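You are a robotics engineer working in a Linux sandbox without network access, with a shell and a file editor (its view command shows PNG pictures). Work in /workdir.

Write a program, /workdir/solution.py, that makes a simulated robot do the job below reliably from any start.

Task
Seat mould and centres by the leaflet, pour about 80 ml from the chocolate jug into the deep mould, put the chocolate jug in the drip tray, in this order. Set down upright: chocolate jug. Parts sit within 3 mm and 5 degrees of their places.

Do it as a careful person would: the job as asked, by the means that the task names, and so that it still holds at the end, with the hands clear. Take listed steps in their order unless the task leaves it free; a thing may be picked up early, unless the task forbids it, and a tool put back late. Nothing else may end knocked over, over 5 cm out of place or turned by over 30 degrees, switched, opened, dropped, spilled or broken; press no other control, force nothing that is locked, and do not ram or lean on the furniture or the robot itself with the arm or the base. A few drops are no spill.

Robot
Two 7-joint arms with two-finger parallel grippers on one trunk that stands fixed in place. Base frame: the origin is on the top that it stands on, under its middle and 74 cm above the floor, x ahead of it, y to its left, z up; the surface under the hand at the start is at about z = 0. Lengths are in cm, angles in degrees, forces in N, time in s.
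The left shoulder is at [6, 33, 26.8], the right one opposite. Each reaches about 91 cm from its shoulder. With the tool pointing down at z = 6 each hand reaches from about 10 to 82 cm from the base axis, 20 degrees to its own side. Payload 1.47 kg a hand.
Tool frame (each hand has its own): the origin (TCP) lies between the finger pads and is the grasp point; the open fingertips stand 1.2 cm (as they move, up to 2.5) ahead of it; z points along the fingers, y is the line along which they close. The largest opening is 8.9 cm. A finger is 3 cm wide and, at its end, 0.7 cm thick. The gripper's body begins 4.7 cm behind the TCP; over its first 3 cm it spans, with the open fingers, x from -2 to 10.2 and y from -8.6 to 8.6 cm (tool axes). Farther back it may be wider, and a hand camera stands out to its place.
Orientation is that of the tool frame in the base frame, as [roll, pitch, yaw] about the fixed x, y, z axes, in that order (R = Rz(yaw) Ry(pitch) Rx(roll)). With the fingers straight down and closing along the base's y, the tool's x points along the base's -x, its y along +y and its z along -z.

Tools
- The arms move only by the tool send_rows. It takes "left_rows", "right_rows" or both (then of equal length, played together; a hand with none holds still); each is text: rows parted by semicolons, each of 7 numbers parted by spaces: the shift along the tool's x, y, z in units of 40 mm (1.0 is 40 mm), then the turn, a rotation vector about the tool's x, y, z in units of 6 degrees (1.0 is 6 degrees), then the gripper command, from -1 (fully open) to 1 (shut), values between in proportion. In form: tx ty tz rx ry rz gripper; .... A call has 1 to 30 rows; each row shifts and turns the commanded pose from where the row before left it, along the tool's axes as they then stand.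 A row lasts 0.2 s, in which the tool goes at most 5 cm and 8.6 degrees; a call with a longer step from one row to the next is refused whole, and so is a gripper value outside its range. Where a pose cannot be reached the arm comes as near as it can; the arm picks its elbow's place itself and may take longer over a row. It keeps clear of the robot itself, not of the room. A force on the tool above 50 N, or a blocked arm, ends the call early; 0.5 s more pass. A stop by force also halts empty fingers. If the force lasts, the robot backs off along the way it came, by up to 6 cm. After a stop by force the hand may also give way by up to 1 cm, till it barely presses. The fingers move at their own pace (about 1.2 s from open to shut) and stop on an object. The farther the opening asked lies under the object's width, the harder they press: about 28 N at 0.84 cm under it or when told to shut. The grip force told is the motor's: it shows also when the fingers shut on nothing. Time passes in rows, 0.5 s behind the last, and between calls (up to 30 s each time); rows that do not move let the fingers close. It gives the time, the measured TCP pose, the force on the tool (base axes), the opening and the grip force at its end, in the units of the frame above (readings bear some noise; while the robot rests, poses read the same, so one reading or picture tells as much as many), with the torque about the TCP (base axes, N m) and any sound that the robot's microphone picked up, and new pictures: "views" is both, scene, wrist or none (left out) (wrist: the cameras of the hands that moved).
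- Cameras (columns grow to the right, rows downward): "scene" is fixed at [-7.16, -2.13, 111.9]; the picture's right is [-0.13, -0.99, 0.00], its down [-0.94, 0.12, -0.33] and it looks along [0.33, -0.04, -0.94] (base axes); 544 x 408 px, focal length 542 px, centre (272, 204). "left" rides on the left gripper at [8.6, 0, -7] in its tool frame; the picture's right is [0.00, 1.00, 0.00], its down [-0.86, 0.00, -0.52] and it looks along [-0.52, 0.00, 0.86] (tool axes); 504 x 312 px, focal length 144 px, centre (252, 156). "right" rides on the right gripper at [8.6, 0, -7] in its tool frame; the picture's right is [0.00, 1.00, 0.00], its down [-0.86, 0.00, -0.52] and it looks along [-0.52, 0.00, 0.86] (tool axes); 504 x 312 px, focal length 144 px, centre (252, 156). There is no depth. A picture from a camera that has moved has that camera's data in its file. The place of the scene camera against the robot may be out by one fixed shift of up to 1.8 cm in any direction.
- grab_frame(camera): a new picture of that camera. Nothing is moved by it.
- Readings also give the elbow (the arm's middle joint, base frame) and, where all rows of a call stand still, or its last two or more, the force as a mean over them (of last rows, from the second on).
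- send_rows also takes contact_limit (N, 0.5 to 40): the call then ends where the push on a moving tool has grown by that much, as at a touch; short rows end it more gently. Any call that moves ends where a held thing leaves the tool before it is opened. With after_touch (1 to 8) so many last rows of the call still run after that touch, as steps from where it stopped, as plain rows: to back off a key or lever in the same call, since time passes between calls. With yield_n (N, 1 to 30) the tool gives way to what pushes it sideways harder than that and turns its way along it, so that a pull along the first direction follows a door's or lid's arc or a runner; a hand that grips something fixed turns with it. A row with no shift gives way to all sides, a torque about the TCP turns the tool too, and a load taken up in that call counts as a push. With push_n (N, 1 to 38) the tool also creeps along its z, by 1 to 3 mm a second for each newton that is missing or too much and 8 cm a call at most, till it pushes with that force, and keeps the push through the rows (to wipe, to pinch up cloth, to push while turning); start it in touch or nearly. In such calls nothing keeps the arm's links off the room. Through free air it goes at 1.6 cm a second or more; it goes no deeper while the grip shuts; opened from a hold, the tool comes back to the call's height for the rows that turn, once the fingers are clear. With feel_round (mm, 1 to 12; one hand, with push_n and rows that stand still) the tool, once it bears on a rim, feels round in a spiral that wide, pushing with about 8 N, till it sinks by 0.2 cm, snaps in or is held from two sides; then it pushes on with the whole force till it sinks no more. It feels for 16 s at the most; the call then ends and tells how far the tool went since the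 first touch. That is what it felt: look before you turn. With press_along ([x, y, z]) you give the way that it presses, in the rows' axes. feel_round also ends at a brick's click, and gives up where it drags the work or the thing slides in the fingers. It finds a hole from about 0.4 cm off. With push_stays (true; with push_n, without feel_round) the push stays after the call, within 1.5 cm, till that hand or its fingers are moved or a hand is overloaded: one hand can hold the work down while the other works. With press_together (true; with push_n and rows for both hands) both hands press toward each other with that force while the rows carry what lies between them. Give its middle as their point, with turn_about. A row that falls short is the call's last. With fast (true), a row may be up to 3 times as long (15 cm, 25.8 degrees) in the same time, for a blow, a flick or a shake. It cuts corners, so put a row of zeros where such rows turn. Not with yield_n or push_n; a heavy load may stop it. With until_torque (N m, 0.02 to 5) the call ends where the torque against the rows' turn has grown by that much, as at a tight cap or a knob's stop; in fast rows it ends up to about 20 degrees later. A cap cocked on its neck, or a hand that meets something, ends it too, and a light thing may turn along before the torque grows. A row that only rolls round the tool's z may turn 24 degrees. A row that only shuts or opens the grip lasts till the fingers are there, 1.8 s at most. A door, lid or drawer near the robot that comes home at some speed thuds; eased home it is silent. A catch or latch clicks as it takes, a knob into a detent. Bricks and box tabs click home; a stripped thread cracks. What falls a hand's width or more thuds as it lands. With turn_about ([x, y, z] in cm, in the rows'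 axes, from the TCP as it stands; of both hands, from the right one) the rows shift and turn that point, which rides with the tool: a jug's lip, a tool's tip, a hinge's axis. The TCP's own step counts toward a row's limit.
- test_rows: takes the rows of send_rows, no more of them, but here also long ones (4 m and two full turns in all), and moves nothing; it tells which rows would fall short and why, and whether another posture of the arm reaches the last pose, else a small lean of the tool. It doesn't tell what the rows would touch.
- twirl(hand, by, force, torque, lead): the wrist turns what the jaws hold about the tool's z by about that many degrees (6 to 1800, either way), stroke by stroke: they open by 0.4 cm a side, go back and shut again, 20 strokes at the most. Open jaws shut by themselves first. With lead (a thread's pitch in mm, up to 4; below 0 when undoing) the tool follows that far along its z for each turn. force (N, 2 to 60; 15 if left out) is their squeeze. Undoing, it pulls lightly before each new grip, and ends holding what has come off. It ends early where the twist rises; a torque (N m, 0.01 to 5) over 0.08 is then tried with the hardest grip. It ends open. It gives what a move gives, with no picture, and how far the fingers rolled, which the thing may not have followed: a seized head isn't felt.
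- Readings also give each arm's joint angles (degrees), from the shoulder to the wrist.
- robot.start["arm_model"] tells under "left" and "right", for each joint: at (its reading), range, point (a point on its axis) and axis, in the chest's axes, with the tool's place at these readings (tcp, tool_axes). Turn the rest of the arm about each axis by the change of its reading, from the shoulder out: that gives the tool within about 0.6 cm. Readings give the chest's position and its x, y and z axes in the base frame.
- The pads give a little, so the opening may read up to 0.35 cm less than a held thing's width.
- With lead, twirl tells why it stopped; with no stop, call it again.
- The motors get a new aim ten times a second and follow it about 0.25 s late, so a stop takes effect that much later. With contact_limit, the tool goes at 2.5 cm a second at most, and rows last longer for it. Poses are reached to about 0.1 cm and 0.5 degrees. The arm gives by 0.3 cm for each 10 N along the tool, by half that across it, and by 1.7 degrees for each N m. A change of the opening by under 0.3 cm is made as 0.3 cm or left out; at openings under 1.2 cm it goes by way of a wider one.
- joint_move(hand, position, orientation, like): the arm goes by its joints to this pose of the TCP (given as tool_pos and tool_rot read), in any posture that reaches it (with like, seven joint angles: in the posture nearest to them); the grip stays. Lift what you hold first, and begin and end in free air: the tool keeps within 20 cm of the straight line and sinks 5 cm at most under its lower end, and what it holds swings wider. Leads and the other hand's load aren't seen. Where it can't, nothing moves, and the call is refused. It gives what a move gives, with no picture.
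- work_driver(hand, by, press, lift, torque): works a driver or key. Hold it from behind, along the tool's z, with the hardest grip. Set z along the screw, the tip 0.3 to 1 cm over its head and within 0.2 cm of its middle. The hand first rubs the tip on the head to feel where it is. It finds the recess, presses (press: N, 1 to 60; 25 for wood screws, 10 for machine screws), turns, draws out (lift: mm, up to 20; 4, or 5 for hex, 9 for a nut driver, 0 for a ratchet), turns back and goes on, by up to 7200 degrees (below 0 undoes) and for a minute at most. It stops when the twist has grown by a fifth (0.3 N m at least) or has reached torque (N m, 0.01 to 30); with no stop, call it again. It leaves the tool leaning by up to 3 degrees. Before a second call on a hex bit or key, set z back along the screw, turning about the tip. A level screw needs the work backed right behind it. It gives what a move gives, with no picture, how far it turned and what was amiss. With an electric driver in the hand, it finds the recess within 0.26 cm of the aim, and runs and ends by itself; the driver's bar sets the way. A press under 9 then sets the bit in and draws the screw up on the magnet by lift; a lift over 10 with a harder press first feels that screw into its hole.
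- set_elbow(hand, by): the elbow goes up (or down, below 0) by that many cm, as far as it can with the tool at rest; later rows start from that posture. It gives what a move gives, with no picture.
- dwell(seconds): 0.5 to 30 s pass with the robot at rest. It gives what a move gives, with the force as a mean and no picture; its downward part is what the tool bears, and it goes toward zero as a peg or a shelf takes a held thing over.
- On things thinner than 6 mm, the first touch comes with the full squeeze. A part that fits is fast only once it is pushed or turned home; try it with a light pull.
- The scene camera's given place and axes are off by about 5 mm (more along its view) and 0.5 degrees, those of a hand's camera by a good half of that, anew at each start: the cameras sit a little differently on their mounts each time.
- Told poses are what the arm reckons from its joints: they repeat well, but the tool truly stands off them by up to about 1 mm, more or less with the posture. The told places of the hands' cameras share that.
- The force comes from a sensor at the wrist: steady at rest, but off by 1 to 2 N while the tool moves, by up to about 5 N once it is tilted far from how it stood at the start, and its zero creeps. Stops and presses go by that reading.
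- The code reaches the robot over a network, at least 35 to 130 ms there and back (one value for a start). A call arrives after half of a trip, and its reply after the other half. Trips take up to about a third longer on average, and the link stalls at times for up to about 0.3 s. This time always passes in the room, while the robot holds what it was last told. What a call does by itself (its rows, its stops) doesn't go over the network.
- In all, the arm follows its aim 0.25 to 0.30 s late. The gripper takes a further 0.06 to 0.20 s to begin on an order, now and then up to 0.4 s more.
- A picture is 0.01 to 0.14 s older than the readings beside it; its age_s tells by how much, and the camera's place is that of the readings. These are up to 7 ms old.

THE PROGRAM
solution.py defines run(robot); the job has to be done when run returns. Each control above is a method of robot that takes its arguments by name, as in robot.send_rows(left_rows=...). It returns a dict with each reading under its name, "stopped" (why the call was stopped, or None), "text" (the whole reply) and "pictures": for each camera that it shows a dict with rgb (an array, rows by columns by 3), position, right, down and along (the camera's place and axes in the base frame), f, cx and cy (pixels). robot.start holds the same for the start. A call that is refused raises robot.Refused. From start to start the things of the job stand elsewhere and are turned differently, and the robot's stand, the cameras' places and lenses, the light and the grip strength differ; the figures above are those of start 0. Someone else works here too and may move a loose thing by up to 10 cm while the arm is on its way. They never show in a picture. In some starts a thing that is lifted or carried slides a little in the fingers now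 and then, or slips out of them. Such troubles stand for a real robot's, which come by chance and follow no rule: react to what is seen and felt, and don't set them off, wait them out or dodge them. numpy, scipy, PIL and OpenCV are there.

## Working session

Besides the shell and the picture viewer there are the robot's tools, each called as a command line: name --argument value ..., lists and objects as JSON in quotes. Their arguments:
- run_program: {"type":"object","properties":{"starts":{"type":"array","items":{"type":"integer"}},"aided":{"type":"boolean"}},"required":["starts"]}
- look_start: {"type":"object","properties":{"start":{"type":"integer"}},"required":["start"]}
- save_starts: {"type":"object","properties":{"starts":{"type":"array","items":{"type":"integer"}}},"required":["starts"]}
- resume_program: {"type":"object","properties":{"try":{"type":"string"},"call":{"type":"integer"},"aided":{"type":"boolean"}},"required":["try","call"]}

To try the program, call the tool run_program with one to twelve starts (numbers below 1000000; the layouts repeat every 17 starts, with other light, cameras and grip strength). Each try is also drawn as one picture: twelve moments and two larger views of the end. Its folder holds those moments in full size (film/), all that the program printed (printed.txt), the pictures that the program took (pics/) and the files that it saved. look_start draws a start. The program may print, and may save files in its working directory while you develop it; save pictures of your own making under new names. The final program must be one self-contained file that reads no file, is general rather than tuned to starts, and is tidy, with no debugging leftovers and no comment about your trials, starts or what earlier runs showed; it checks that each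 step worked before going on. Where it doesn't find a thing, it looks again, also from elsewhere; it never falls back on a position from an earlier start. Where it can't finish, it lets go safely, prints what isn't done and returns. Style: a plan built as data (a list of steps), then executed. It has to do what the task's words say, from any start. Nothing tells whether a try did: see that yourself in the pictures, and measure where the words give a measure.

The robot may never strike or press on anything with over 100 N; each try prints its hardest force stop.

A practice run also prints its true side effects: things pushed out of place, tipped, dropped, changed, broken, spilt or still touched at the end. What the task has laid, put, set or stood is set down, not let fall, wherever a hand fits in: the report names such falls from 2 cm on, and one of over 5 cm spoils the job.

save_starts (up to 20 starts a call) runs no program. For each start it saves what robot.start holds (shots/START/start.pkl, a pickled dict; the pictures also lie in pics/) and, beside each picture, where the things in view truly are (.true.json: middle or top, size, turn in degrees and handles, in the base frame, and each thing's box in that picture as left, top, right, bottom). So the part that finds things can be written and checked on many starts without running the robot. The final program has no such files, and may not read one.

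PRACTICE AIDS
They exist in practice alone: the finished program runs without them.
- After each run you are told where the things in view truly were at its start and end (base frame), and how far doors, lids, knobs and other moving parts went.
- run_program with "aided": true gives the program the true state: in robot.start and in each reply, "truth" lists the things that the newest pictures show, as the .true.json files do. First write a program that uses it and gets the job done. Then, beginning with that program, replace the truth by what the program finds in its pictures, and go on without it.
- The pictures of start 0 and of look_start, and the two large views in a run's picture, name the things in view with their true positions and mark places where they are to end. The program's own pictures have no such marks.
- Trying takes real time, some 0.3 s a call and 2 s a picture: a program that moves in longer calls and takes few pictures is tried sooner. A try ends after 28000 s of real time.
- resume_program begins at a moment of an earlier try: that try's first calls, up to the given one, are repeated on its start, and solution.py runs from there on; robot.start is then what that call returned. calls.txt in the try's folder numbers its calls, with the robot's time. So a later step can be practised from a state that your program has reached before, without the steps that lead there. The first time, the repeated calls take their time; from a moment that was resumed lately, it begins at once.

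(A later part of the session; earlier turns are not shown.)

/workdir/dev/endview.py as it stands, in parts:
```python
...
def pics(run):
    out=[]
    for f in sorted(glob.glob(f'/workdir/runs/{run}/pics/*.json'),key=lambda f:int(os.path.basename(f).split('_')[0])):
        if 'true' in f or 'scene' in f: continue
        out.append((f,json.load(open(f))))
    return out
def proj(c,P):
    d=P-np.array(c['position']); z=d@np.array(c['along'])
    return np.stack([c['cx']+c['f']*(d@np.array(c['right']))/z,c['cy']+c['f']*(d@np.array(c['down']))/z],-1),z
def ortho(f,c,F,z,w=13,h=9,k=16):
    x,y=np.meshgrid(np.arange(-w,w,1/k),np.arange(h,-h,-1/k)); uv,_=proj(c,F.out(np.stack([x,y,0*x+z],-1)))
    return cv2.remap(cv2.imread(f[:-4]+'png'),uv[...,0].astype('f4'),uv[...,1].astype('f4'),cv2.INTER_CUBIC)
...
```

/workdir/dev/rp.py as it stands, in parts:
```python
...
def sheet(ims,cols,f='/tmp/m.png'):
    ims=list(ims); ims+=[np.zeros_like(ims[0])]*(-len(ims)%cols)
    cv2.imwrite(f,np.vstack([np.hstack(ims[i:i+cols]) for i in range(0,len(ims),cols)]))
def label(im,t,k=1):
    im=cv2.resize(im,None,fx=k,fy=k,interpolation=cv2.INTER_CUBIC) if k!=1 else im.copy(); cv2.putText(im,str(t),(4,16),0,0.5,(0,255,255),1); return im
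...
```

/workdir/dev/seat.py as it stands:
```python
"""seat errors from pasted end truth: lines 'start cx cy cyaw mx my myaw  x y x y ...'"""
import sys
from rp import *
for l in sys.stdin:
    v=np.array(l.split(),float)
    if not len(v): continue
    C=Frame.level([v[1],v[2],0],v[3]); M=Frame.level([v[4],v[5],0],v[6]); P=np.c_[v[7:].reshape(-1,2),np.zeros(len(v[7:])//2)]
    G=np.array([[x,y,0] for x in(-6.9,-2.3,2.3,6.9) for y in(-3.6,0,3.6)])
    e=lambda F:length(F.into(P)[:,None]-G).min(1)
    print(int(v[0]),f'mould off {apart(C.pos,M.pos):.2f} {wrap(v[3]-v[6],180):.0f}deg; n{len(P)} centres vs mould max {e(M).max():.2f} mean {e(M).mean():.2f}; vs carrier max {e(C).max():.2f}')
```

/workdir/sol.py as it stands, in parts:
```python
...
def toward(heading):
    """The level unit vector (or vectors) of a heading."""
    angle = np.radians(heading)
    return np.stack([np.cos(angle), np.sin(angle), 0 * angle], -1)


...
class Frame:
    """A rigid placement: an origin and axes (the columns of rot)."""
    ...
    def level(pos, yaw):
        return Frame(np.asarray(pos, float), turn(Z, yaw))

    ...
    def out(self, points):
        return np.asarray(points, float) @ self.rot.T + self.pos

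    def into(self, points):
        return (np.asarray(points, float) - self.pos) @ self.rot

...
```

```bash
cd /workdir && ./py dev/seat.py <<E
5045 41.1 8.5 -88 41.1 8.4 -88 45.1 1.7 44.5 15.6 44.6 10.9 44.8 6.4 40.9 15.4 41.1 10.8 41.1 6.2 41.3 1.6 37.5 10.6 37.7 6.1 37.8 1.5 37.4 15.1
5046 26.2 -2.4 7 26.2 -2.3 7 32.6 2.1 19.0 0.5 23.6 1.0 28.1 1.5 33.1 -1.5 23.9 -2.6 19.5 -3.1 24.3 -6.2 28.9 -5.6 33.4 -5.1 19.9 -6.7
5047 21.8 -6.8 -161 21.9 -6.7 19 27.3 -1.2 15.3 -8.9 16.5 -12.3 28.4 -4.6 20.9 -10.8 25.3 -9.5 29.6 -8.1
5048 28.1 -4.0 4 28.1 -4.0 4 34.7 0.1 21.0 -0.9 25.5 -0.7 30.1 -0.4 34.9 -3.5 25.9 -4.2 30.4 -3.8 21.3 -4.6 26.2 -7.7 30.6 -7.4 35.3 -7.1 21.5 -8.2
5049 20.7 -8.2 9 20.8 -8.1 9 27.0 -3.5 17.9 -4.9 22.5 -4.2 14.0 -9.2 18.5 -8.5 14.5 -12.7 27.4 -7.1 19.0 -12.0 23.6 -11.3 28.0 -10.6 23.0 -7.7
5050 27.9 -8.6 170 27.8 -8.6 -10 35.3 -6.2 21.6 -3.9 26.1 -4.7 30.8 -5.4 21.1 -7.5 25.6 -8.3 30.2 -9.0 34.5 -9.8 24.9 -11.8 29.5 -12.6 34.0 -13.2 20.4 -11.0
5051 27.9 4.9 144 28.0 4.9 -35 35.7 3.7 24.5 11.8 22.4 8.9 31.9 6.3 28.2 9.0 26.2 6.2 29.8 3.4 33.5 0.8 24.1 3.2 27.7 0.6 31.5 -2.1 20.2 5.9
5052 29.5 -1.2 95 29.5 -1.3 -85 33.7 -7.8 32.6 5.9 32.9 1.3 33.3 -3.3 29.0 5.5 29.2 1.0 29.7 -3.6 26.2 -3.8 25.7 0.7 30.1 -8.0 26.7 -8.5 25.3 5.2
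5053 41.8 2.7 -107 41.9 2.8 -107 43.2 -4.8 47.3 8.1 46.1 3.8 44.5 -0.5 44.0 9.2 41.3 0.6 42.6 4.9 39.9 -3.8 39.0 5.9 37.8 1.6 36.4 -2.8 40.4 10.5
5054 48.0 -14.9 -15 48.1 -14.8 -15 40.6 -16.5 53.8 -19.9 49.4 -18.9 45.0 -17.7 54.8 -16.5 50.4 -15.5 45.9 -14.3 46.9 -10.8 51.2 -11.9 41.5 -13.0 42.3 -9.6 55.6 -13.0
5055 25.6 -9.4 163 25.6 -9.4 -17 33.2 -8.0 20.0 -4.0 24.4 -5.3 28.8 -6.7 19.0 -7.4 17.9 -10.9 27.8 -10.0 32.0 -11.3 22.4 -12.1 26.6 -13.4 31.1 -14.8 23.4 -8.7
5057 50.8 -1.1 -110 50.8 -1.1 -110 51.7 -8.8 56.6 4.0 55.0 -0.3 53.4 -4.5 53.2 5.2 51.6 1.1 50.0 -3.2 48.5 -7.6 48.2 2.3 46.6 -2.1 45.1 -6.4 49.8 6.6
E
./py - <<'E'
from sol import *
for s,j,t in [(5050,(26.6,-44.1,106),(27.5,-48.0,-114)),(5057,(90.0,-11.9,-17),(90.9,-11.1,29)),(5040,(87.7,-12.1,-165),(90.9,-11.1,29)),(5033,(26.9,-48.6,-125),(27.4,-47.9,-114))]:
    T=Frame.level([t[0],t[1],0],t[2]); m=np.array([j[0],j[1],0]); ax=m-1.8*toward(j[2])
    print(s,'middle in tray',T.into(m).round(1),'axis',T.into(ax).round(1))
E
```

```text
5045 mould off 0.10 0deg; n12 centres vs mould max 0.18 mean 0.14; vs carrier max 0.22
5046 mould off 0.10 0deg; n11 centres vs mould max 0.15 mean 0.08; vs carrier max 0.20
5047 mould off 0.14 0deg; n7 centres vs mould max 0.24 mean 0.13; vs carrier max 0.18
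5048 mould off 0.00 0deg; n12 centres vs mould max 0.16 mean 0.10; vs carrier max 0.16
5049 mould off 0.14 0deg; n11 centres vs mould max 0.23 mean 0.08; vs carrier max 0.14
5050 mould off 0.10 0deg; n12 centres vs mould max 0.15 mean 0.10; vs carrier max 0.20
5051 mould off 0.10 -1deg; n12 centres vs mould max 0.23 mean 0.14; vs carrier max 0.23
5052 mould off 0.10 0deg; n12 centres vs mould max 0.19 mean 0.09; vs carrier max 0.22
5053 mould off 0.14 0deg; n12 centres vs mould max 0.25 mean 0.13; vs carrier max 0.21
5054 mould off 0.14 0deg; n12 centres vs mould max 0.17 mean 0.10; vs carrier max 0.27
5055 mould off 0.00 0deg; n12 centres vs mould max 0.23 mean 0.09; vs carrier max 0.23
5057 mould off 0.00 0deg; n12 centres vs mould max 0.19 mean 0.08; vs carrier max 0.19
5050 middle in tray [-3.2 -2.4  0. ] axis [-1.8 -1.3  0. ]
5057 middle in tray [-1.2 -0.3  0. ] axis [-2.4  1.   0. ]
5040 middle in tray [-3.3  0.7  0. ] axis [-1.5  0.2  0. ]
5033 middle in tray [ 0.8 -0.2  0. ] axis [-0.9  0.2  0. ]
```

View /workdir/runs/064_start5050/film.png

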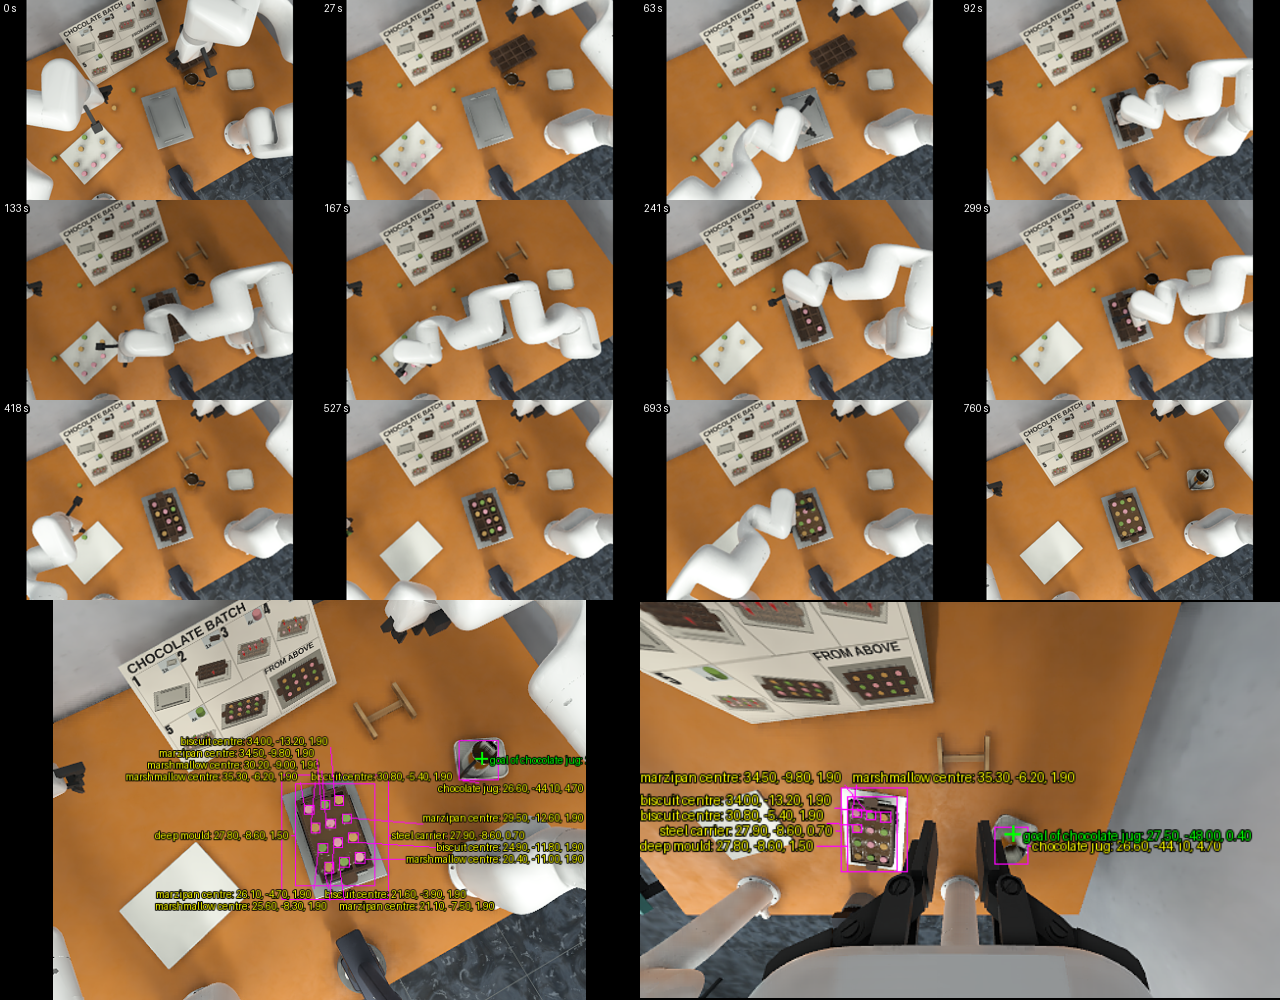

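```bash
cd /workdir && cat > dev/endview2.py <<'E'
"""largest late view of the mould, rectified at the centres' tops, after aligning it on the cavity grid; fitted seat errors"""
from endview import *
ims=[]
for a in sys.argv[2:]:
    s,v=a.split(':'); x,y,yaw=map(float,v.split(',')[:3]); F=Frame.level([x,y,0],yaw); best=None
    P=pics(f'{sys.argv[1]}_start{s}')
    for n in (22,34,50,70):
        for i,(f,c) in enumerate(P[-n:]):
            uv,z=proj(c,F.out([[-10,-6,2],[10,-6,2],[10,6,2],[-10,6,2]]))
            if (z>3).all() and (uv[:,0]>0).all() and (uv[:,0]<504).all() and (uv[:,1]>0).all() and (uv[:,1]<235).all():
                area=cv2.contourArea(uv.astype('f4'))
                if area>2500 and (best is None or area>best[0]): best=(area,f,c)
        if best: break
    ims.append(label(cv2.convertScaleAbs(ortho(best[1],best[2],F,2.7),alpha=1.5),f'{s} {os.path.basename(best[1])} of {os.path.basename(P[-1][0])}') if best else np.zeros((288,416,3),'u1'))
sheet(ims,3)
E
./py dev/endview2.py 064 5045:41.1,8.4,-88 5046:26.2,-2.3,7 5047:21.9,-6.7,19 5048:28.1,-4.0,4 5049:20.8,-8.1,9 5050:27.8,-8.6,-10 5051:28.0,4.9,-35 5052:29.5,-1.3,-85 5053:41.9,2.8,-107 5054:48.1,-14.8,-15 5055:25.6,-9.4,-17 5057:50.8,-1.1,-110; cp /tmp/m.png /tmp/m1.png; ./py - <<'E'
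from rp import *
ims=[]
for s in (*range(5045,5056),5057):
    f=sorted(glob.glob(f'/workdir/runs/064_start{s}/film/*.png'))
    im=cv2.imread(f[-1])[:,54:586]; ims.append(label(cv2.resize(im,(452,340),interpolation=cv2.INTER_AREA),f'{s} {os.path.basename(f[-1])}'))
sheet(ims,3)
E
```

```text
(no output)
```

View /tmp/m1.png

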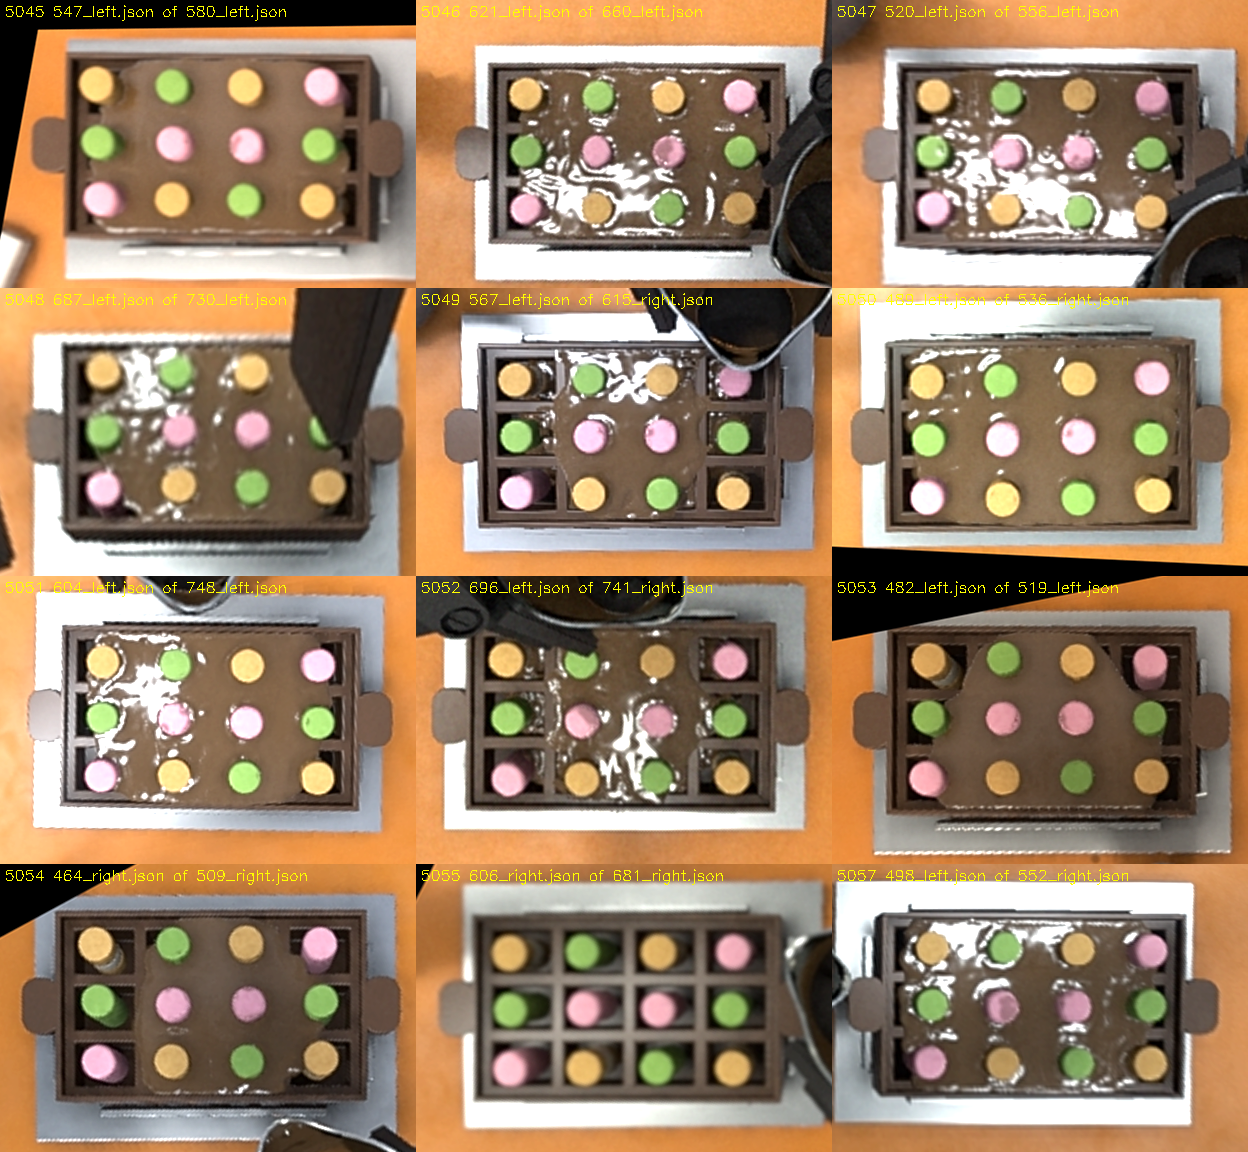

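View /tmp/m.png

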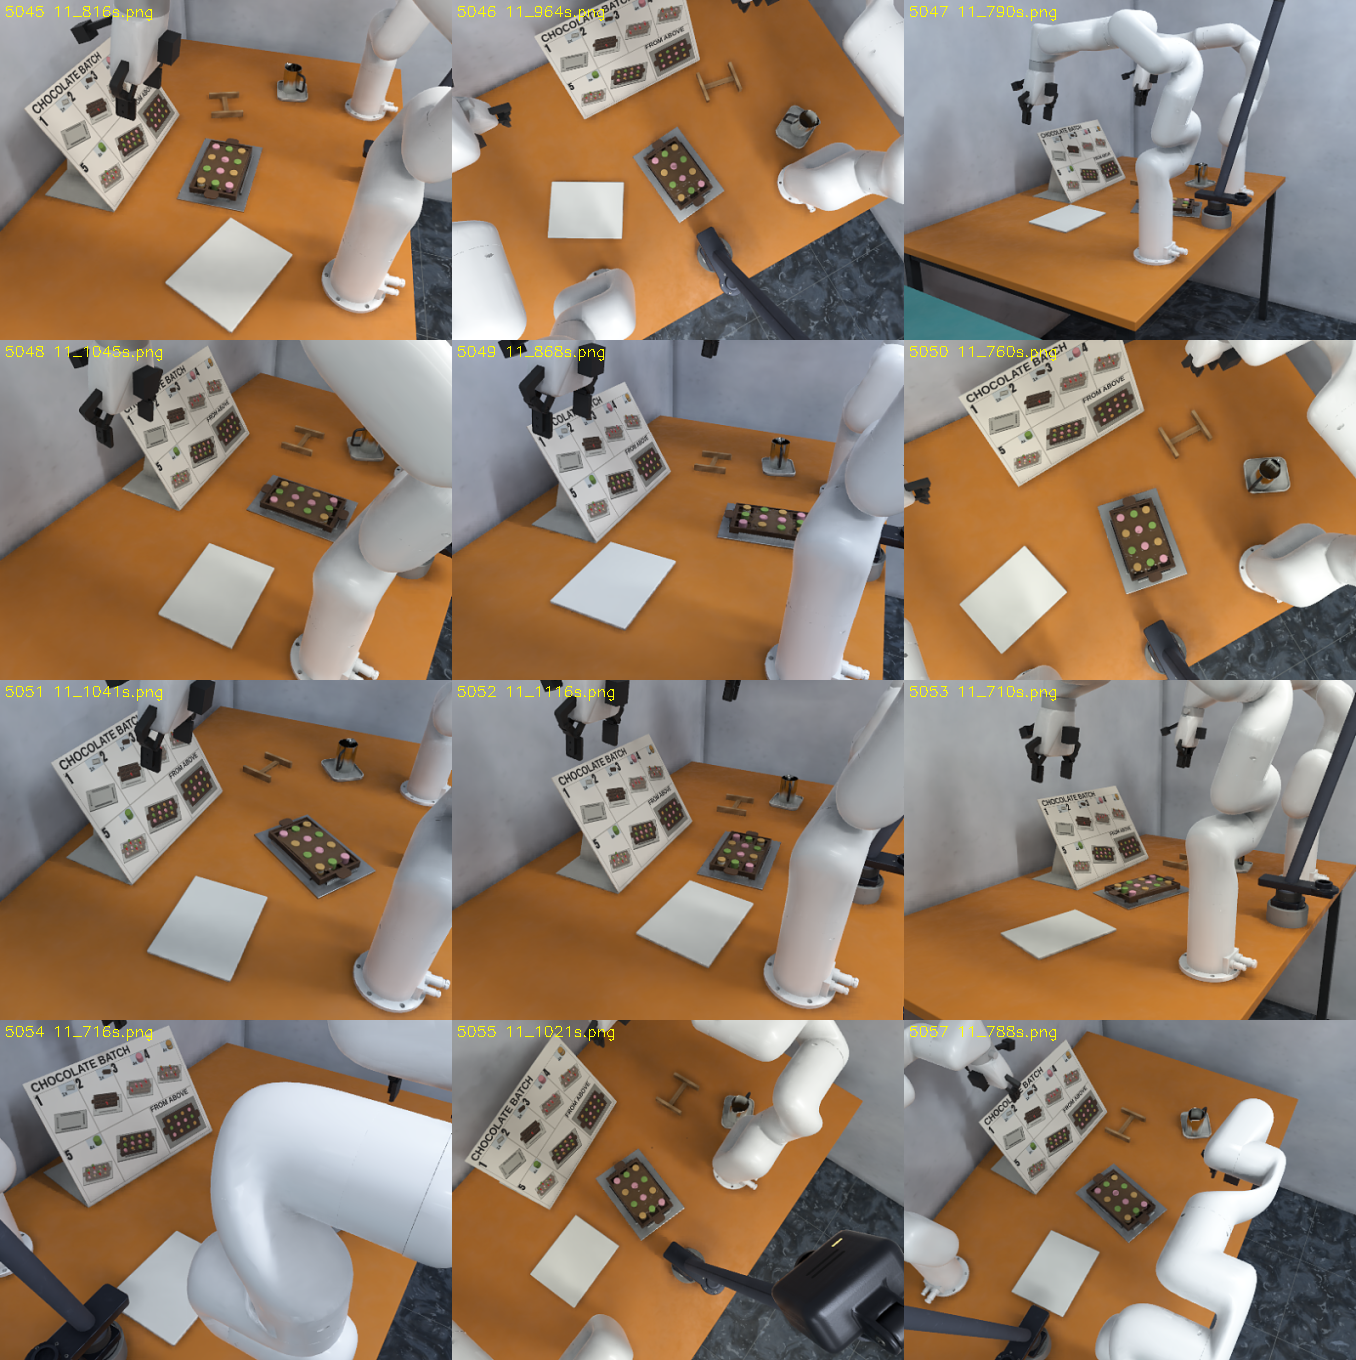

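```bash
cd /workdir; cmp solution.py final_064.py
```

```text
(no output)
```

run_program --starts '[5056,5058,5059,5060,5061,123456,400017,654321,812345,999983]' --aided false

```text
start 5056: the program ran to its end; ended at 833 s after 551 calls; force stops 0; side effects: none; picture: runs/065_start5056/film.png
truly, at the start (base frame, cm): steel carrier middle [32.6, -0.7, 0.7], turned -75.0 degrees; deep mould middle [45.8, -30.9, 3.0], turned -86.0 degrees; marshmallow centre middle [25.7, 35.3, 1.8], turned 129.0 degrees; biscuit centre middle [33.7, 40.7, 1.8], turned -173.0 degrees; marzipan centre middle [55.1, 39.0, 1.0], turned 115.0 degrees; biscuit centre middle [36.6, 31.2, 1.8], turned 86.0 degrees; marzipan centre middle [41.0, 34.2, 1.8], turned 9.0 degrees; marshmallow centre middle [27.4, 29.5, 1.8], turned 47.0 degrees; marshmallow centre middle [30.3, 24.9, 1.8], turned -164.0 degrees; marzipan centre middle [53.8, 27.1, 1.0], turned -1.0 degrees; biscuit centre middle [42.5, 27.0, 1.8], turned 105.0 degrees; marzipan centre middle [51.8, 11.8, 1.0], turned -87.0 degrees; biscuit centre middle [38.9, 22.9, 1.8], turned -60.0 degrees; marshmallow centre middle [30.7, 15.8, 1.0], turned -55.0 degrees; chocolate jug middle [31.2, -23.3, 4.3], turned 82.0 degrees; drip tray top [22.4, -39.6, 0.4], turned -56.0 degrees
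truly, at the end (base frame, cm): steel carrier middle [32.6, -0.7, 0.7], turned -75.0 degrees; deep mould middle [32.6, -0.6, 1.5], turned -74.0 degrees; marshmallow centre middle [38.0, -6.2, 1.9], turned 99.0 degrees; biscuit centre middle [34.2, 6.9, 1.9], turned 127.0 degrees; marzipan centre middle [35.4, 2.5, 1.9], turned 70.0 degrees; biscuit centre middle [36.6, -1.9, 1.9], turned 41.0 degrees; marzipan centre middle [30.9, 6.0, 1.9], turned -37.0 degrees; marshmallow centre middle [32.1, 1.6, 1.9], turned 32.0 degrees; marshmallow centre middle [33.1, -2.9, 1.9], turned -138.0 degrees; marzipan centre middle [34.5, -7.3, 1.9], turned -45.0 degrees; biscuit centre middle [28.5, 0.6, 1.9], turned 62.0 degrees; marzipan centre middle [29.8, -3.8, 1.9], turned -117.0 degrees; biscuit centre middle [31.0, -8.2, 1.9], turned -75.0 degrees; marshmallow centre middle [27.2, 5.0, 1.9], turned -9.0 degrees; chocolate jug middle [23.0, -39.1, 4.7], turned 43.0 degrees; drip tray top [22.4, -39.6, 0.4], turned -56.0 degrees
seat a marshmallow centre in row 2, place 2: the marshmallow centre is no longer where it was
seat a marshmallow centre in row 2, place 2: the marshmallow centre is not to be seen where it was
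pour 80 ml into the mould: the jug has slid in the hand
About 79 of 98 ml are poured.
All done.

start 5058: the program ran to its end; ended at 698 s after 456 calls; force stops 0; side effects: none; picture: runs/065_start5058/film.png
truly, at the start (base frame, cm): steel carrier middle [28.2, 4.2, 0.7], turned 169.0 degrees; deep mould middle [50.2, -25.6, 3.0], turned -77.0 degrees; marshmallow centre middle [42.4, 49.3, 1.0], turned -44.0 degrees; biscuit centre middle [42.2, 44.5, 1.8], turned 74.0 degrees; marzipan centre middle [59.4, 40.0, 1.0], turned 2.0 degrees; biscuit centre middle [39.9, 38.6, 1.8], turned -3.0 degrees; marzipan centre middle [46.7, 37.6, 1.8], turned -66.0 degrees; marshmallow centre middle [34.8, 36.6, 1.8], turned -90.0 degrees; marshmallow centre middle [34.8, 31.4, 1.8], turned -90.0 degrees; marzipan centre middle [57.5, 28.7, 1.0], turned -130.0 degrees; biscuit centre middle [40.0, 31.4, 1.8], turned -90.0 degrees; marzipan centre middle [58.1, 10.9, 1.0], turned 155.0 degrees; biscuit centre middle [48.9, 11.5, 1.0], turned 134.0 degrees; marshmallow centre middle [34.2, 24.9, 1.8], turned -16.0 degrees; chocolate jug middle [27.6, -20.6, 4.3], turned -1.0 degrees; drip tray top [27.6, -37.4, 0.4], turned -56.0 degrees
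truly, at the end (base frame, cm): steel carrier middle [28.2, 4.2, 0.7], turned 169.0 degrees; deep mould middle [28.2, 4.2, 1.5], turned -11.0 degrees; marshmallow centre middle [35.6, 6.4, 1.9], turned -120.0 degrees; biscuit centre middle [22.3, 8.9, 1.9], turned -1.0 degrees; marzipan centre middle [26.7, 8.0, 1.9], turned -58.0 degrees; biscuit centre middle [31.2, 7.2, 1.9], turned -63.0 degrees; marzipan centre middle [34.9, 2.8, 1.9], turned -126.0 degrees; marshmallow centre middle [25.9, 4.6, 1.9], turned -151.0 degrees; marshmallow centre middle [30.5, 3.6, 1.9], turned -104.0 degrees; marzipan centre middle [21.5, 5.5, 1.9], turned 170.0 degrees; biscuit centre middle [25.3, 1.1, 1.9], turned -150.0 degrees; marzipan centre middle [29.7, 0.2, 1.9], turned 110.0 degrees; biscuit centre middle [34.1, -0.8, 1.9], turned 104.0 degrees; marshmallow centre middle [20.8, 2.1, 1.9], turned -16.0 degrees; chocolate jug middle [28.1, -36.8, 4.7], turned 48.0 degrees; drip tray top [27.6, -37.4, 0.4], turned -56.0 degrees
About 80 of 95 ml are poured.
All done.

start 5059: the program ran to its end; ended at 842 s after 531 calls; force stops 0; side effects: none; picture: runs/065_start5059/film.png
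truly, at the start (base frame, cm): steel carrier middle [30.2, 7.7, 0.7], turned -87.0 degrees; deep mould middle [41.5, -31.1, 3.0], turned -92.0 degrees; marshmallow centre middle [21.1, 48.7, 1.0], turned 27.0 degrees; biscuit centre middle [37.5, 52.9, 1.0], turned -112.0 degrees; marzipan centre middle [39.6, 47.3, 1.0], turned 0.0 degrees; biscuit centre middle [35.4, 36.7, 1.8], turned -92.0 degrees; marzipan centre middle [40.6, 36.5, 1.8], turned -92.0 degrees; marshmallow centre middle [16.2, 28.4, 1.0], turned 77.0 degrees; marshmallow centre middle [20.4, 34.6, 1.0], turned 39.0 degrees; marzipan centre middle [43.4, 32.1, 1.8], turned 24.0 degrees; biscuit centre middle [32.4, 31.1, 1.8], turned 38.0 degrees; marzipan centre middle [40.1, 27.6, 1.8], turned -162.0 degrees; biscuit centre middle [32.2, 25.0, 1.8], turned -159.0 degrees; marshmallow centre middle [16.8, 23.8, 1.0], turned 47.0 degrees; chocolate jug middle [23.0, -18.2, 4.3], turned -90.0 degrees; drip tray top [24.9, -35.6, 0.4], turned -87.0 degrees
truly, at the end (base frame, cm): steel carrier middle [30.2, 7.7, 0.7], turned -87.0 degrees; deep mould middle [30.3, 7.7, 1.5], turned -87.0 degrees; marshmallow centre middle [34.3, 1.1, 1.9], turned -69.0 degrees; biscuit centre middle [33.4, 14.9, 1.9], turned -173.0 degrees; marzipan centre middle [33.7, 10.2, 1.9], turned -146.0 degrees; biscuit centre middle [33.9, 5.6, 1.9], turned -138.0 degrees; marzipan centre middle [29.9, 14.6, 1.9], turned -137.0 degrees; marshmallow centre middle [30.4, 5.4, 1.9], turned 158.0 degrees; marshmallow centre middle [30.1, 10.0, 1.9], turned 9.0 degrees; marzipan centre middle [30.6, 0.8, 1.9], turned -21.0 degrees; biscuit centre middle [26.5, 9.9, 1.9], turned 38.0 degrees; marzipan centre middle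 [26.8, 5.2, 1.9], turned -164.0 degrees; biscuit centre middle [27.0, 0.7, 1.9], turned -175.0 degrees; marshmallow centre middle [26.4, 14.5, 1.9], turned 114.0 degrees; chocolate jug middle [24.6, -34.9, 4.7], turned 105.0 degrees; drip tray top [24.9, -35.6, 0.4], turned -87.0 degrees
seat a marzipan centre in row 1, place 2: the marzipan centre is not where it should be between the fingers
seat a marzipan centre in row 1, place 2: the marzipan centre is not to be seen where it was
About 77 of 96 ml are poured.
All done.

start 5060: the program ran to its end; ended at 690 s after 467 calls; force stops 0; side effects: none; picture: runs/065_start5060/film.png
truly, at the start (base frame, cm): steel carrier middle [20.7, 3.4, 0.7], turned -5.0 degrees; deep mould middle [41.7, -27.4, 3.0], turned -89.0 degrees; marshmallow centre middle [22.6, 39.6, 1.8], turned -97.0 degrees; biscuit centre middle [29.1, 41.2, 1.8], turned -117.0 degrees; marzipan centre middle [48.7, 43.3, 1.0], turned 4.0 degrees; biscuit centre middle [25.5, 34.5, 1.8], turned -146.0 degrees; marzipan centre middle [33.3, 35.1, 1.8], turned -129.0 degrees; marshmallow centre middle [20.4, 35.1, 1.8], turned -17.0 degrees; marshmallow centre middle [21.3, 29.3, 1.8], turned -97.0 degrees; marzipan centre middle [52.3, 29.3, 1.0], turned 111.0 degrees; biscuit centre middle [26.4, 28.6, 1.8], turned -97.0 degrees; marzipan centre middle [43.1, 30.8, 1.0], turned 162.0 degrees; biscuit centre middle [25.8, 23.5, 1.8], turned -97.0 degrees; marshmallow centre middle [20.6, 24.1, 1.8], turned -97.0 degrees; chocolate jug middle [23.5, -16.6, 4.3], turned 111.0 degrees; drip tray top [20.1, -36.3, 0.4], turned -95.0 degrees
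truly, at the end (base frame, cm): steel carrier middle [20.7, 3.4, 0.7], turned -5.0 degrees; deep mould middle [20.7, 3.4, 1.5], turned -4.0 degrees; marshmallow centre middle [27.9, 6.5, 1.9], turned -160.0 degrees; biscuit centre middle [14.2, 7.5, 1.9], turned 153.0 degrees; marzipan centre middle [18.8, 7.1, 1.9], turned -71.0 degrees; biscuit centre middle [23.4, 6.8, 1.9], turned -146.0 degrees; marzipan centre middle [22.8, -0.3, 1.9], turned 156.0 degrees; marshmallow centre middle [18.6, 3.5, 1.9], turned 29.0 degrees; marshmallow centre middle [23.0, 3.1, 1.9], turned -38.0 degrees; marzipan centre middle [13.9, 3.9, 1.9], turned 50.0 degrees; biscuit centre middle [18.2, -0.1, 1.9], turned -96.0 degrees; marzipan centre middle [27.5, 2.9, 1.9], turned 116.0 degrees; biscuit centre middle [27.3, -0.7, 1.9], turned -121.0 degrees; marshmallow centre middle [13.7, 0.3, 1.9], turned -98.0 degrees; chocolate jug middle [20.7, -35.8, 4.7], turned 42.0 degrees; drip tray top [20.1, -36.3, 0.4], turned -95.0 degrees
seat a biscuit centre in row 1, place 1: the biscuit centre is no longer where it was
seat a biscuit centre in row 1, place 1: the biscuit centre is not to be seen where it was
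About 78 of 98 ml are poured.
All done.

start 5061: the program ran to its end; ended at 854 s after 541 calls; force stops 0; side effects: none; picture: runs/065_start5061/film.png
truly, at the start (base frame, cm): steel carrier middle [35.7, 7.8, 0.7], turned 2.0 degrees; deep mould middle [48.8, -29.3, 3.0], turned -84.0 degrees; marshmallow centre middle [14.3, 39.8, 1.0], turned 143.0 degrees; biscuit centre middle [39.1, 52.8, 1.0], turned -67.0 degrees; marzipan centre middle [53.4, 40.6, 1.8], turned -99.0 degrees; biscuit centre middle [43.0, 35.2, 1.8], turned -86.0 degrees; marzipan centre middle [47.8, 35.6, 1.8], turned 119.0 degrees; marshmallow centre middle [21.5, 29.1, 1.0], turned -31.0 degrees; marshmallow centre middle [26.8, 35.9, 1.0], turned -156.0 degrees; marzipan centre middle [48.1, 29.5, 1.8], turned -109.0 degrees; biscuit centre middle [43.1, 31.1, 1.8], turned -109.0 degrees; marzipan centre middle [45.9, 22.6, 1.8], turned 34.0 degrees; biscuit centre middle [41.5, 26.2, 1.8], turned -109.0 degrees; marshmallow centre middle [34.9, 26.7, 1.8], turned 36.0 degrees; chocolate jug middle [23.3, -16.2, 4.3], turned -139.0 degrees; drip tray top [26.2, -34.4, 0.4], turned -129.0 degrees
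truly, at the end (base frame, cm): steel carrier middle [35.7, 7.8, 0.7], turned 2.0 degrees; deep mould middle [35.6, 7.9, 1.5], turned 2.0 degrees; marshmallow centre middle [42.4, 11.6, 1.9], turned -68.0 degrees; biscuit centre middle [28.6, 11.3, 1.9], turned -142.0 degrees; marzipan centre middle [33.2, 11.3, 1.9], turned -144.0 degrees; biscuit centre middle [37.9, 11.6, 1.9], turned -131.0 degrees; marzipan centre middle [28.7, 7.7, 1.9], turned 43.0 degrees; marshmallow centre middle [38.0, 7.9, 1.9], turned -62.0 degrees; marzipan centre middle [42.5, 7.9, 1.9], turned -139.0 degrees; biscuit centre middle [33.4, 4.3, 1.9], turned -139.0 degrees; marzipan centre middle [38.1, 4.2, 1.9], turned 3.0 degrees; biscuit centre middle [42.7, 4.5, 1.9], turned -138.0 degrees; marshmallow centre middle [29.0, 4.0, 1.9], turned 36.0 degrees; chocolate jug middle [25.4, -34.2, 4.7], turned 168.0 degrees; drip tray top [26.2, -34.4, 0.4], turned -129.0 degrees; mould rest middle [48.8, -29.3, 1.0], turned -84.0 degrees
seat a marzipan centre in row 2, place 4: the left arm was stopped: stopped in row 1 (left hand): the held thing left the tool; the commanded pose is now the measured one
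stand the jug in the drip tray: the jug has slid in the hand
About 88 of 101 ml are poured.
All done.

start 123456: the program ran to its end; ended at 814 s after 520 calls; force stops 0; side effects: none; picture: runs/065_start123456/film.png
truly, at the start (base frame, cm): steel carrier middle [27.9, 4.9, 0.7], turned 144.0 degrees; deep mould middle [50.8, -27.2, 3.0], turned -107.0 degrees; marshmallow centre middle [29.2, 44.5, 1.0], turned 80.0 degrees; biscuit centre middle [40.4, 42.3, 1.8], turned -88.0 degrees; marzipan centre middle [48.3, 45.6, 1.8], turned 91.0 degrees; biscuit centre middle [40.5, 37.1, 1.8], turned -88.0 degrees; marzipan centre middle [54.4, 42.8, 1.0], turned 17.0 degrees; marshmallow centre middle [29.6, 35.8, 1.0], turned 91.0 degrees; marshmallow centre middle [34.6, 30.2, 1.8], turned 37.0 degrees; marzipan centre middle [51.7, 30.6, 1.0], turned -95.0 degrees; biscuit centre middle [40.7, 31.9, 1.8], turned -88.0 degrees; marzipan centre middle [50.8, 9.7, 1.0], turned -22.0 degrees; biscuit centre middle [43.1, 24.6, 1.8], turned 169.0 degrees; marshmallow centre middle [35.2, 24.2, 1.8], turned -171.0 degrees; chocolate jug middle [21.4, -17.0, 4.3], turned 179.0 degrees; drip tray top [29.9, -35.8, 0.4], turned -54.0 degrees
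truly, at the end (base frame, cm): steel carrier middle [27.9, 4.9, 0.7], turned 144.0 degrees; deep mould middle [27.9, 4.9, 1.5], turned -35.0 degrees; marshmallow centre middle [35.5, 3.8, 1.9], turned -24.0 degrees; biscuit centre middle [24.3, 11.8, 1.9], turned -163.0 degrees; marzipan centre middle [22.3, 8.9, 1.9], turned 16.0 degrees; biscuit centre middle [23.9, 3.3, 1.9], turned -163.0 degrees; marzipan centre middle [28.1, 9.1, 1.9], turned -43.0 degrees; marshmallow centre middle [26.0, 6.3, 1.9], turned 34.0 degrees; marshmallow centre middle [29.7, 3.6, 1.9], turned 22.0 degrees; marzipan centre middle [33.4, 0.9, 1.9], turned -164.0 degrees; biscuit centre middle [31.8, 6.5, 1.9], turned -153.0 degrees; marzipan centre middle [27.6, 0.7, 1.9], turned -51.0 degrees; biscuit centre middle [31.4, -2.0, 1.9], turned 124.0 degrees; marshmallow centre middle [20.2, 6.0, 1.9], turned -172.0 degrees; chocolate jug middle [30.3, -35.2, 4.7], turned 49.0 degrees; drip tray top [29.9, -35.8, 0.4], turned -54.0 degrees
seat a biscuit centre in row 1, place 3: the biscuit centre is not to be seen where it was
About 82 of 96 ml are poured.
All done.

start 400017: the program ran to its end; ended at 834 s after 553 calls; force stops 0; side effects: none; picture: runs/065_start400017/film.png
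truly, at the start (base frame, cm): steel carrier middle [32.6, -0.6, 0.7], turned -75.0 degrees; deep mould middle [45.8, -30.9, 3.0], turned -86.0 degrees; marshmallow centre middle [25.6, 35.3, 1.8], turned 129.0 degrees; biscuit centre middle [33.7, 40.7, 1.8], turned -173.0 degrees; marzipan centre middle [55.1, 39.0, 1.0], turned 115.0 degrees; biscuit centre middle [36.6, 31.2, 1.8], turned 86.0 degrees; marzipan centre middle [40.9, 34.3, 1.8], turned 9.0 degrees; marshmallow centre middle [27.4, 29.5, 1.8], turned 47.0 degrees; marshmallow centre middle [30.3, 24.9, 1.8], turned -164.0 degrees; marzipan centre middle [53.8, 27.2, 1.0], turned -1.0 degrees; biscuit centre middle [42.5, 27.1, 1.8], turned 105.0 degrees; marzipan centre middle [51.8, 11.8, 1.0], turned -87.0 degrees; biscuit centre middle [38.9, 22.9, 1.8], turned -60.0 degrees; marshmallow centre middle [30.7, 15.8, 1.0], turned -55.0 degrees; chocolate jug middle [31.2, -23.3, 4.3], turned 82.0 degrees; drip tray top [22.4, -39.6, 0.4], turned -56.0 degrees
truly, at the end (base frame, cm): steel carrier middle [32.6, -0.6, 0.7], turned -75.0 degrees; deep mould middle [32.5, -0.6, 1.5], turned -74.0 degrees; marshmallow centre middle [37.8, -6.3, 1.9], turned 99.0 degrees; biscuit centre middle [34.1, 7.0, 1.9], turned 117.0 degrees; biscuit centre middle [36.5, -1.8, 1.9], turned 41.0 degrees; marzipan centre middle [34.4, -7.2, 1.9], turned -45.0 degrees; biscuit centre middle [30.9, -8.2, 1.9], turned -75.0 degrees; marshmallow centre middle [27.1, 5.0, 1.9], turned -9.0 degrees; chocolate jug middle [22.8, -39.3, 4.7], turned 42.0 degrees; drip tray top [22.4, -39.6, 0.4], turned -56.0 degrees; mould rest middle [45.8, -30.9, 1.0], turned -86.0 degrees; white board middle [35.0, 29.6, 0.4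], turned -60.0 degrees
seat a biscuit centre in row 3, place 4: the left arm was stopped: stopped in row 7 (left hand): the held thing left the tool; the commanded pose is now the measured one
seat a biscuit centre in row 3, place 4: the biscuit centre is not to be seen where it was
seat a marzipan centre in row 3, place 3: the left arm was stopped: stopped in row 1 (left hand): the held thing left the tool; the commanded pose is now the measured one
About 71 of 94 ml are poured.
All done.

start 654321: the program ran to its end; ended at 829 s after 550 calls; force stops 0; side effects: none; picture: runs/065_start654321/film.png
truly, at the start (base frame, cm): steel carrier middle [50.8, -1.1, 0.7], turned -110.0 degrees; deep mould middle [79.9, 11.4, 3.0], turned -5.0 degrees; marshmallow centre middle [8.8, -3.0, 1.3], turned -146.0 degrees; biscuit centre middle [7.1, 13.6, 1.0], turned 143.0 degrees; biscuit centre middle [17.1, 4.4, 1.8], turned -28.0 degrees; marzipan centre middle [24.2, 25.0, 1.0], turned 109.0 degrees; marshmallow centre middle [17.5, -12.7, 1.0], turned 77.0 degrees; marshmallow centre middle [23.6, -0.2, 1.8], turned 0.0 degrees; marzipan centre middle [21.4, 17.2, 1.0], turned -101.0 degrees; biscuit centre middle [21.0, 4.7, 1.8], turned -86.0 degrees; marzipan centre middle [28.9, 7.8, 1.8], turned 46.0 degrees; biscuit centre middle [33.8, 9.9, 1.0], turned 33.0 degrees; marshmallow centre middle [29.1, -10.7, 1.0], turned 99.0 degrees; chocolate jug middle [70.6, -6.1, 4.3], turned 108.0 degrees; drip tray top [90.9, -11.1, 0.4], turned 29.0 degrees; white board middle [21.0, 5.0, 0.4], turned 0.0 degrees
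truly, at the end (base frame, cm): steel carrier middle [50.8, -1.1, 0.7], turned -110.0 degrees; deep mould middle [50.7, -1.1, 1.5], turned -110.0 degrees; marshmallow centre middle [51.8, -8.7, 1.9], turned 164.0 degrees; biscuit centre middle [56.6, 4.1, 1.9], turned -167.0 degrees; marzipan centre middle [55.0, -0.1, 1.9], turned 37.0 degrees; biscuit centre middle [53.3, -4.5, 1.9], turned -73.0 degrees; marzipan centre middle [53.2, 5.4, 1.9], turned 80.0 degrees; marshmallow centre middle [51.6, 1.1, 1.9], turned 122.0 degrees; marshmallow centre middle [50.0, -3.2, 1.9], turned 31.0 degrees; marzipan centre middle [48.4, -7.4, 1.9], turned -147.0 degrees; biscuit centre middle [48.2, 2.3, 1.9], turned -117.0 degrees; marzipan centre middle [46.7, -2.0, 1.9], turned 16.0 degrees; biscuit centre middle [45.0, -6.3, 1.9], turned 18.0 degrees; marshmallow centre middle [49.8, 6.5, 1.9], turned 129.0 degrees; chocolate jug middle [89.9, -11.7, 4.7], turned -16.0 degrees; leaflet middle [62.9, 32.0, 13.3], turned -6.0 degrees
seat a marzipan centre in row 3, place 3: the marzipan centre is no longer where it was
seat a marzipan centre in row 3, place 3: the marzipan centre is not to be seen where it was
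seat a marzipan centre in row 3, place 3: the right arm was stopped: stopped in row 1 (right hand): the held thing left the tool; the commanded pose is now the measured one
About 84 of 97 ml are poured.
All done.

start 812345: the program ran to its end; ended at 1238 s after 775 calls; force stops 0; side effects: none; picture: runs/065_start812345/film.png
truly, at the start (base frame, cm): steel carrier middle [20.7, -8.2, 0.7], turned 9.0 degrees; deep mould middle [46.6, -37.2, 3.0], turned -82.0 degrees; marshmallow centre middle [24.6, 34.8, 1.0], turned -32.0 degrees; biscuit centre middle [42.3, 38.3, 1.3], turned -122.0 degrees; marzipan centre middle [49.6, 38.5, 1.0], turned 179.0 degrees; biscuit centre middle [43.8, 28.7, 1.8], turned 21.0 degrees; marzipan centre middle [52.6, 26.8, 1.8], turned 75.0 degrees; marshmallow centre middle [35.1, 28.6, 1.0], turned -89.0 degrees; marshmallow centre middle [23.2, 10.4, 1.0], turned -125.0 degrees; marzipan centre middle [49.8, 22.5, 1.8], turned 76.0 degrees; biscuit centre middle [42.9, 23.7, 1.8], turned 46.0 degrees; marzipan centre middle [40.9, 2.8, 1.0], turned 42.0 degrees; biscuit centre middle [50.2, 9.4, 1.0], turned 78.0 degrees; marshmallow centre middle [18.5, 11.2, 1.0], turned -159.0 degrees; chocolate jug middle [26.2, -27.4, 4.3], turned -128.0 degrees; drip tray top [26.7, -43.1, 0.4], turned -73.0 degrees
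truly, at the end (base frame, cm): steel carrier middle [20.7, -8.2, 0.7], turned 9.0 degrees; deep mould middle [20.7, -8.2, 1.5], turned 9.0 degrees; marshmallow centre middle [26.9, -3.5, 1.9], turned -47.0 degrees; biscuit centre middle [13.4, -5.6, 1.9], turned 60.0 degrees; marzipan centre middle [17.9, -5.0, 1.9], turned -10.0 degrees; biscuit centre middle [22.4, -4.2, 1.9], turned -39.0 degrees; marzipan centre middle [14.0, -9.3, 1.9], turned -1.0 degrees; marshmallow centre middle [18.5, -8.5, 1.9], turned 77.0 degrees; marshmallow centre middle [14.5, -12.9, 1.9], turned -156.0 degrees; marzipan centre middle [27.6, -7.1, 1.9], turned 30.0 degrees; biscuit centre middle [19.0, -12.1, 1.9], turned -14.0 degrees; marzipan centre middle [23.4, -11.4, 1.9], turned 12.0 degrees; biscuit centre middle [28.1, -10.6, 1.9], turned 32.0 degrees; marshmallow centre middle [22.9, -7.8, 1.9], turned -174.0 degrees; chocolate jug middle [27.4, -42.6, 4.7], turned 46.0 degrees; drip tray top [26.7, -43.1, 0.4], turned -73.0 degrees
seat a biscuit centre in row 1, place 1: the biscuit centre is not where it should be between the fingers
seat a biscuit centre in row 3, place 4: the biscuit is not in the left hand
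seat a biscuit centre in row 3, place 4: a finger met something by the biscuit centre
pour 80 ml into the mould: the jug has slid in the hand
pour 80 ml into the mould: the jug has slid in the hand
stand the jug in the drip tray: the jug has slid in the hand
stand the jug in the drip tray: the jug has slid in the hand
About 78 of 97 ml are poured.
All done.

start 999983: the program ran to its end; ended at 707 s after 467 calls; force stops 0; side effects: none; picture: runs/065_start999983/film.png
truly, at the start (base frame, cm): steel carrier middle [28.2, 4.2, 0.7], turned 169.0 degrees; deep mould middle [50.2, -25.6, 3.0], turned -77.0 degrees; marshmallow centre middle [42.4, 49.3, 1.0], turned -44.0 degrees; biscuit centre middle [42.2, 44.5, 1.8], turned 74.0 degrees; marzipan centre middle [59.4, 40.0, 1.0], turned 2.0 degrees; biscuit centre middle [39.9, 38.6, 1.8], turned -3.0 degrees; marzipan centre middle [46.7, 37.6, 1.8], turned -66.0 degrees; marshmallow centre middle [34.8, 36.6, 1.8], turned -90.0 degrees; marshmallow centre middle [34.8, 31.4, 1.8], turned -90.0 degrees; marzipan centre middle [57.5, 28.7, 1.0], turned -130.0 degrees; biscuit centre middle [40.0, 31.4, 1.8], turned -90.0 degrees; marzipan centre middle [58.1, 10.9, 1.0], turned 155.0 degrees; biscuit centre middle [48.9, 11.5, 1.0], turned 134.0 degrees; marshmallow centre middle [34.2, 24.9, 1.8], turned -16.0 degrees; chocolate jug middle [27.6, -20.6, 4.3], turned -1.0 degrees; drip tray top [27.6, -37.4, 0.4], turned -56.0 degrees
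truly, at the end (base frame, cm): steel carrier middle [28.2, 4.2, 0.7], turned 169.0 degrees; deep mould middle [28.1, 4.3, 1.5], turned -11.0 degrees; marshmallow centre middle [35.6, 6.3, 1.9], turned -134.0 degrees; biscuit centre middle [22.2, 9.0, 1.9], turned 1.0 degrees; marzipan centre middle [26.8, 8.0, 1.9], turned -58.0 degrees; biscuit centre middle [31.1, 7.2, 1.9], turned -63.0 degrees; marzipan centre middle [21.5, 5.5, 1.9], turned -141.0 degrees; marshmallow centre middle [25.9, 4.7, 1.9], turned -151.0 degrees; marzipan centre middle [34.8, 2.7, 1.9], turned -175.0 degrees; biscuit centre middle [25.3, 1.2, 1.9], turned -151.0 degrees; marzipan centre middle [29.7, 0.1, 1.9], turned 110.0 degrees; biscuit centre middle [34.1, -0.8, 1.9], turned 104.0 degrees; marshmallow centre middle [20.7, 2.0, 1.9], turned -16.0 degrees; chocolate jug middle [28.2, -37.0, 4.7], turned 48.0 degrees; drip tray top [27.6, -37.4, 0.4], turned -56.0 degrees; mould rest middle [50.2, -25.6, 1.0], turned -77.0 degrees
About 76 of 97 ml are poured.
All done.
```

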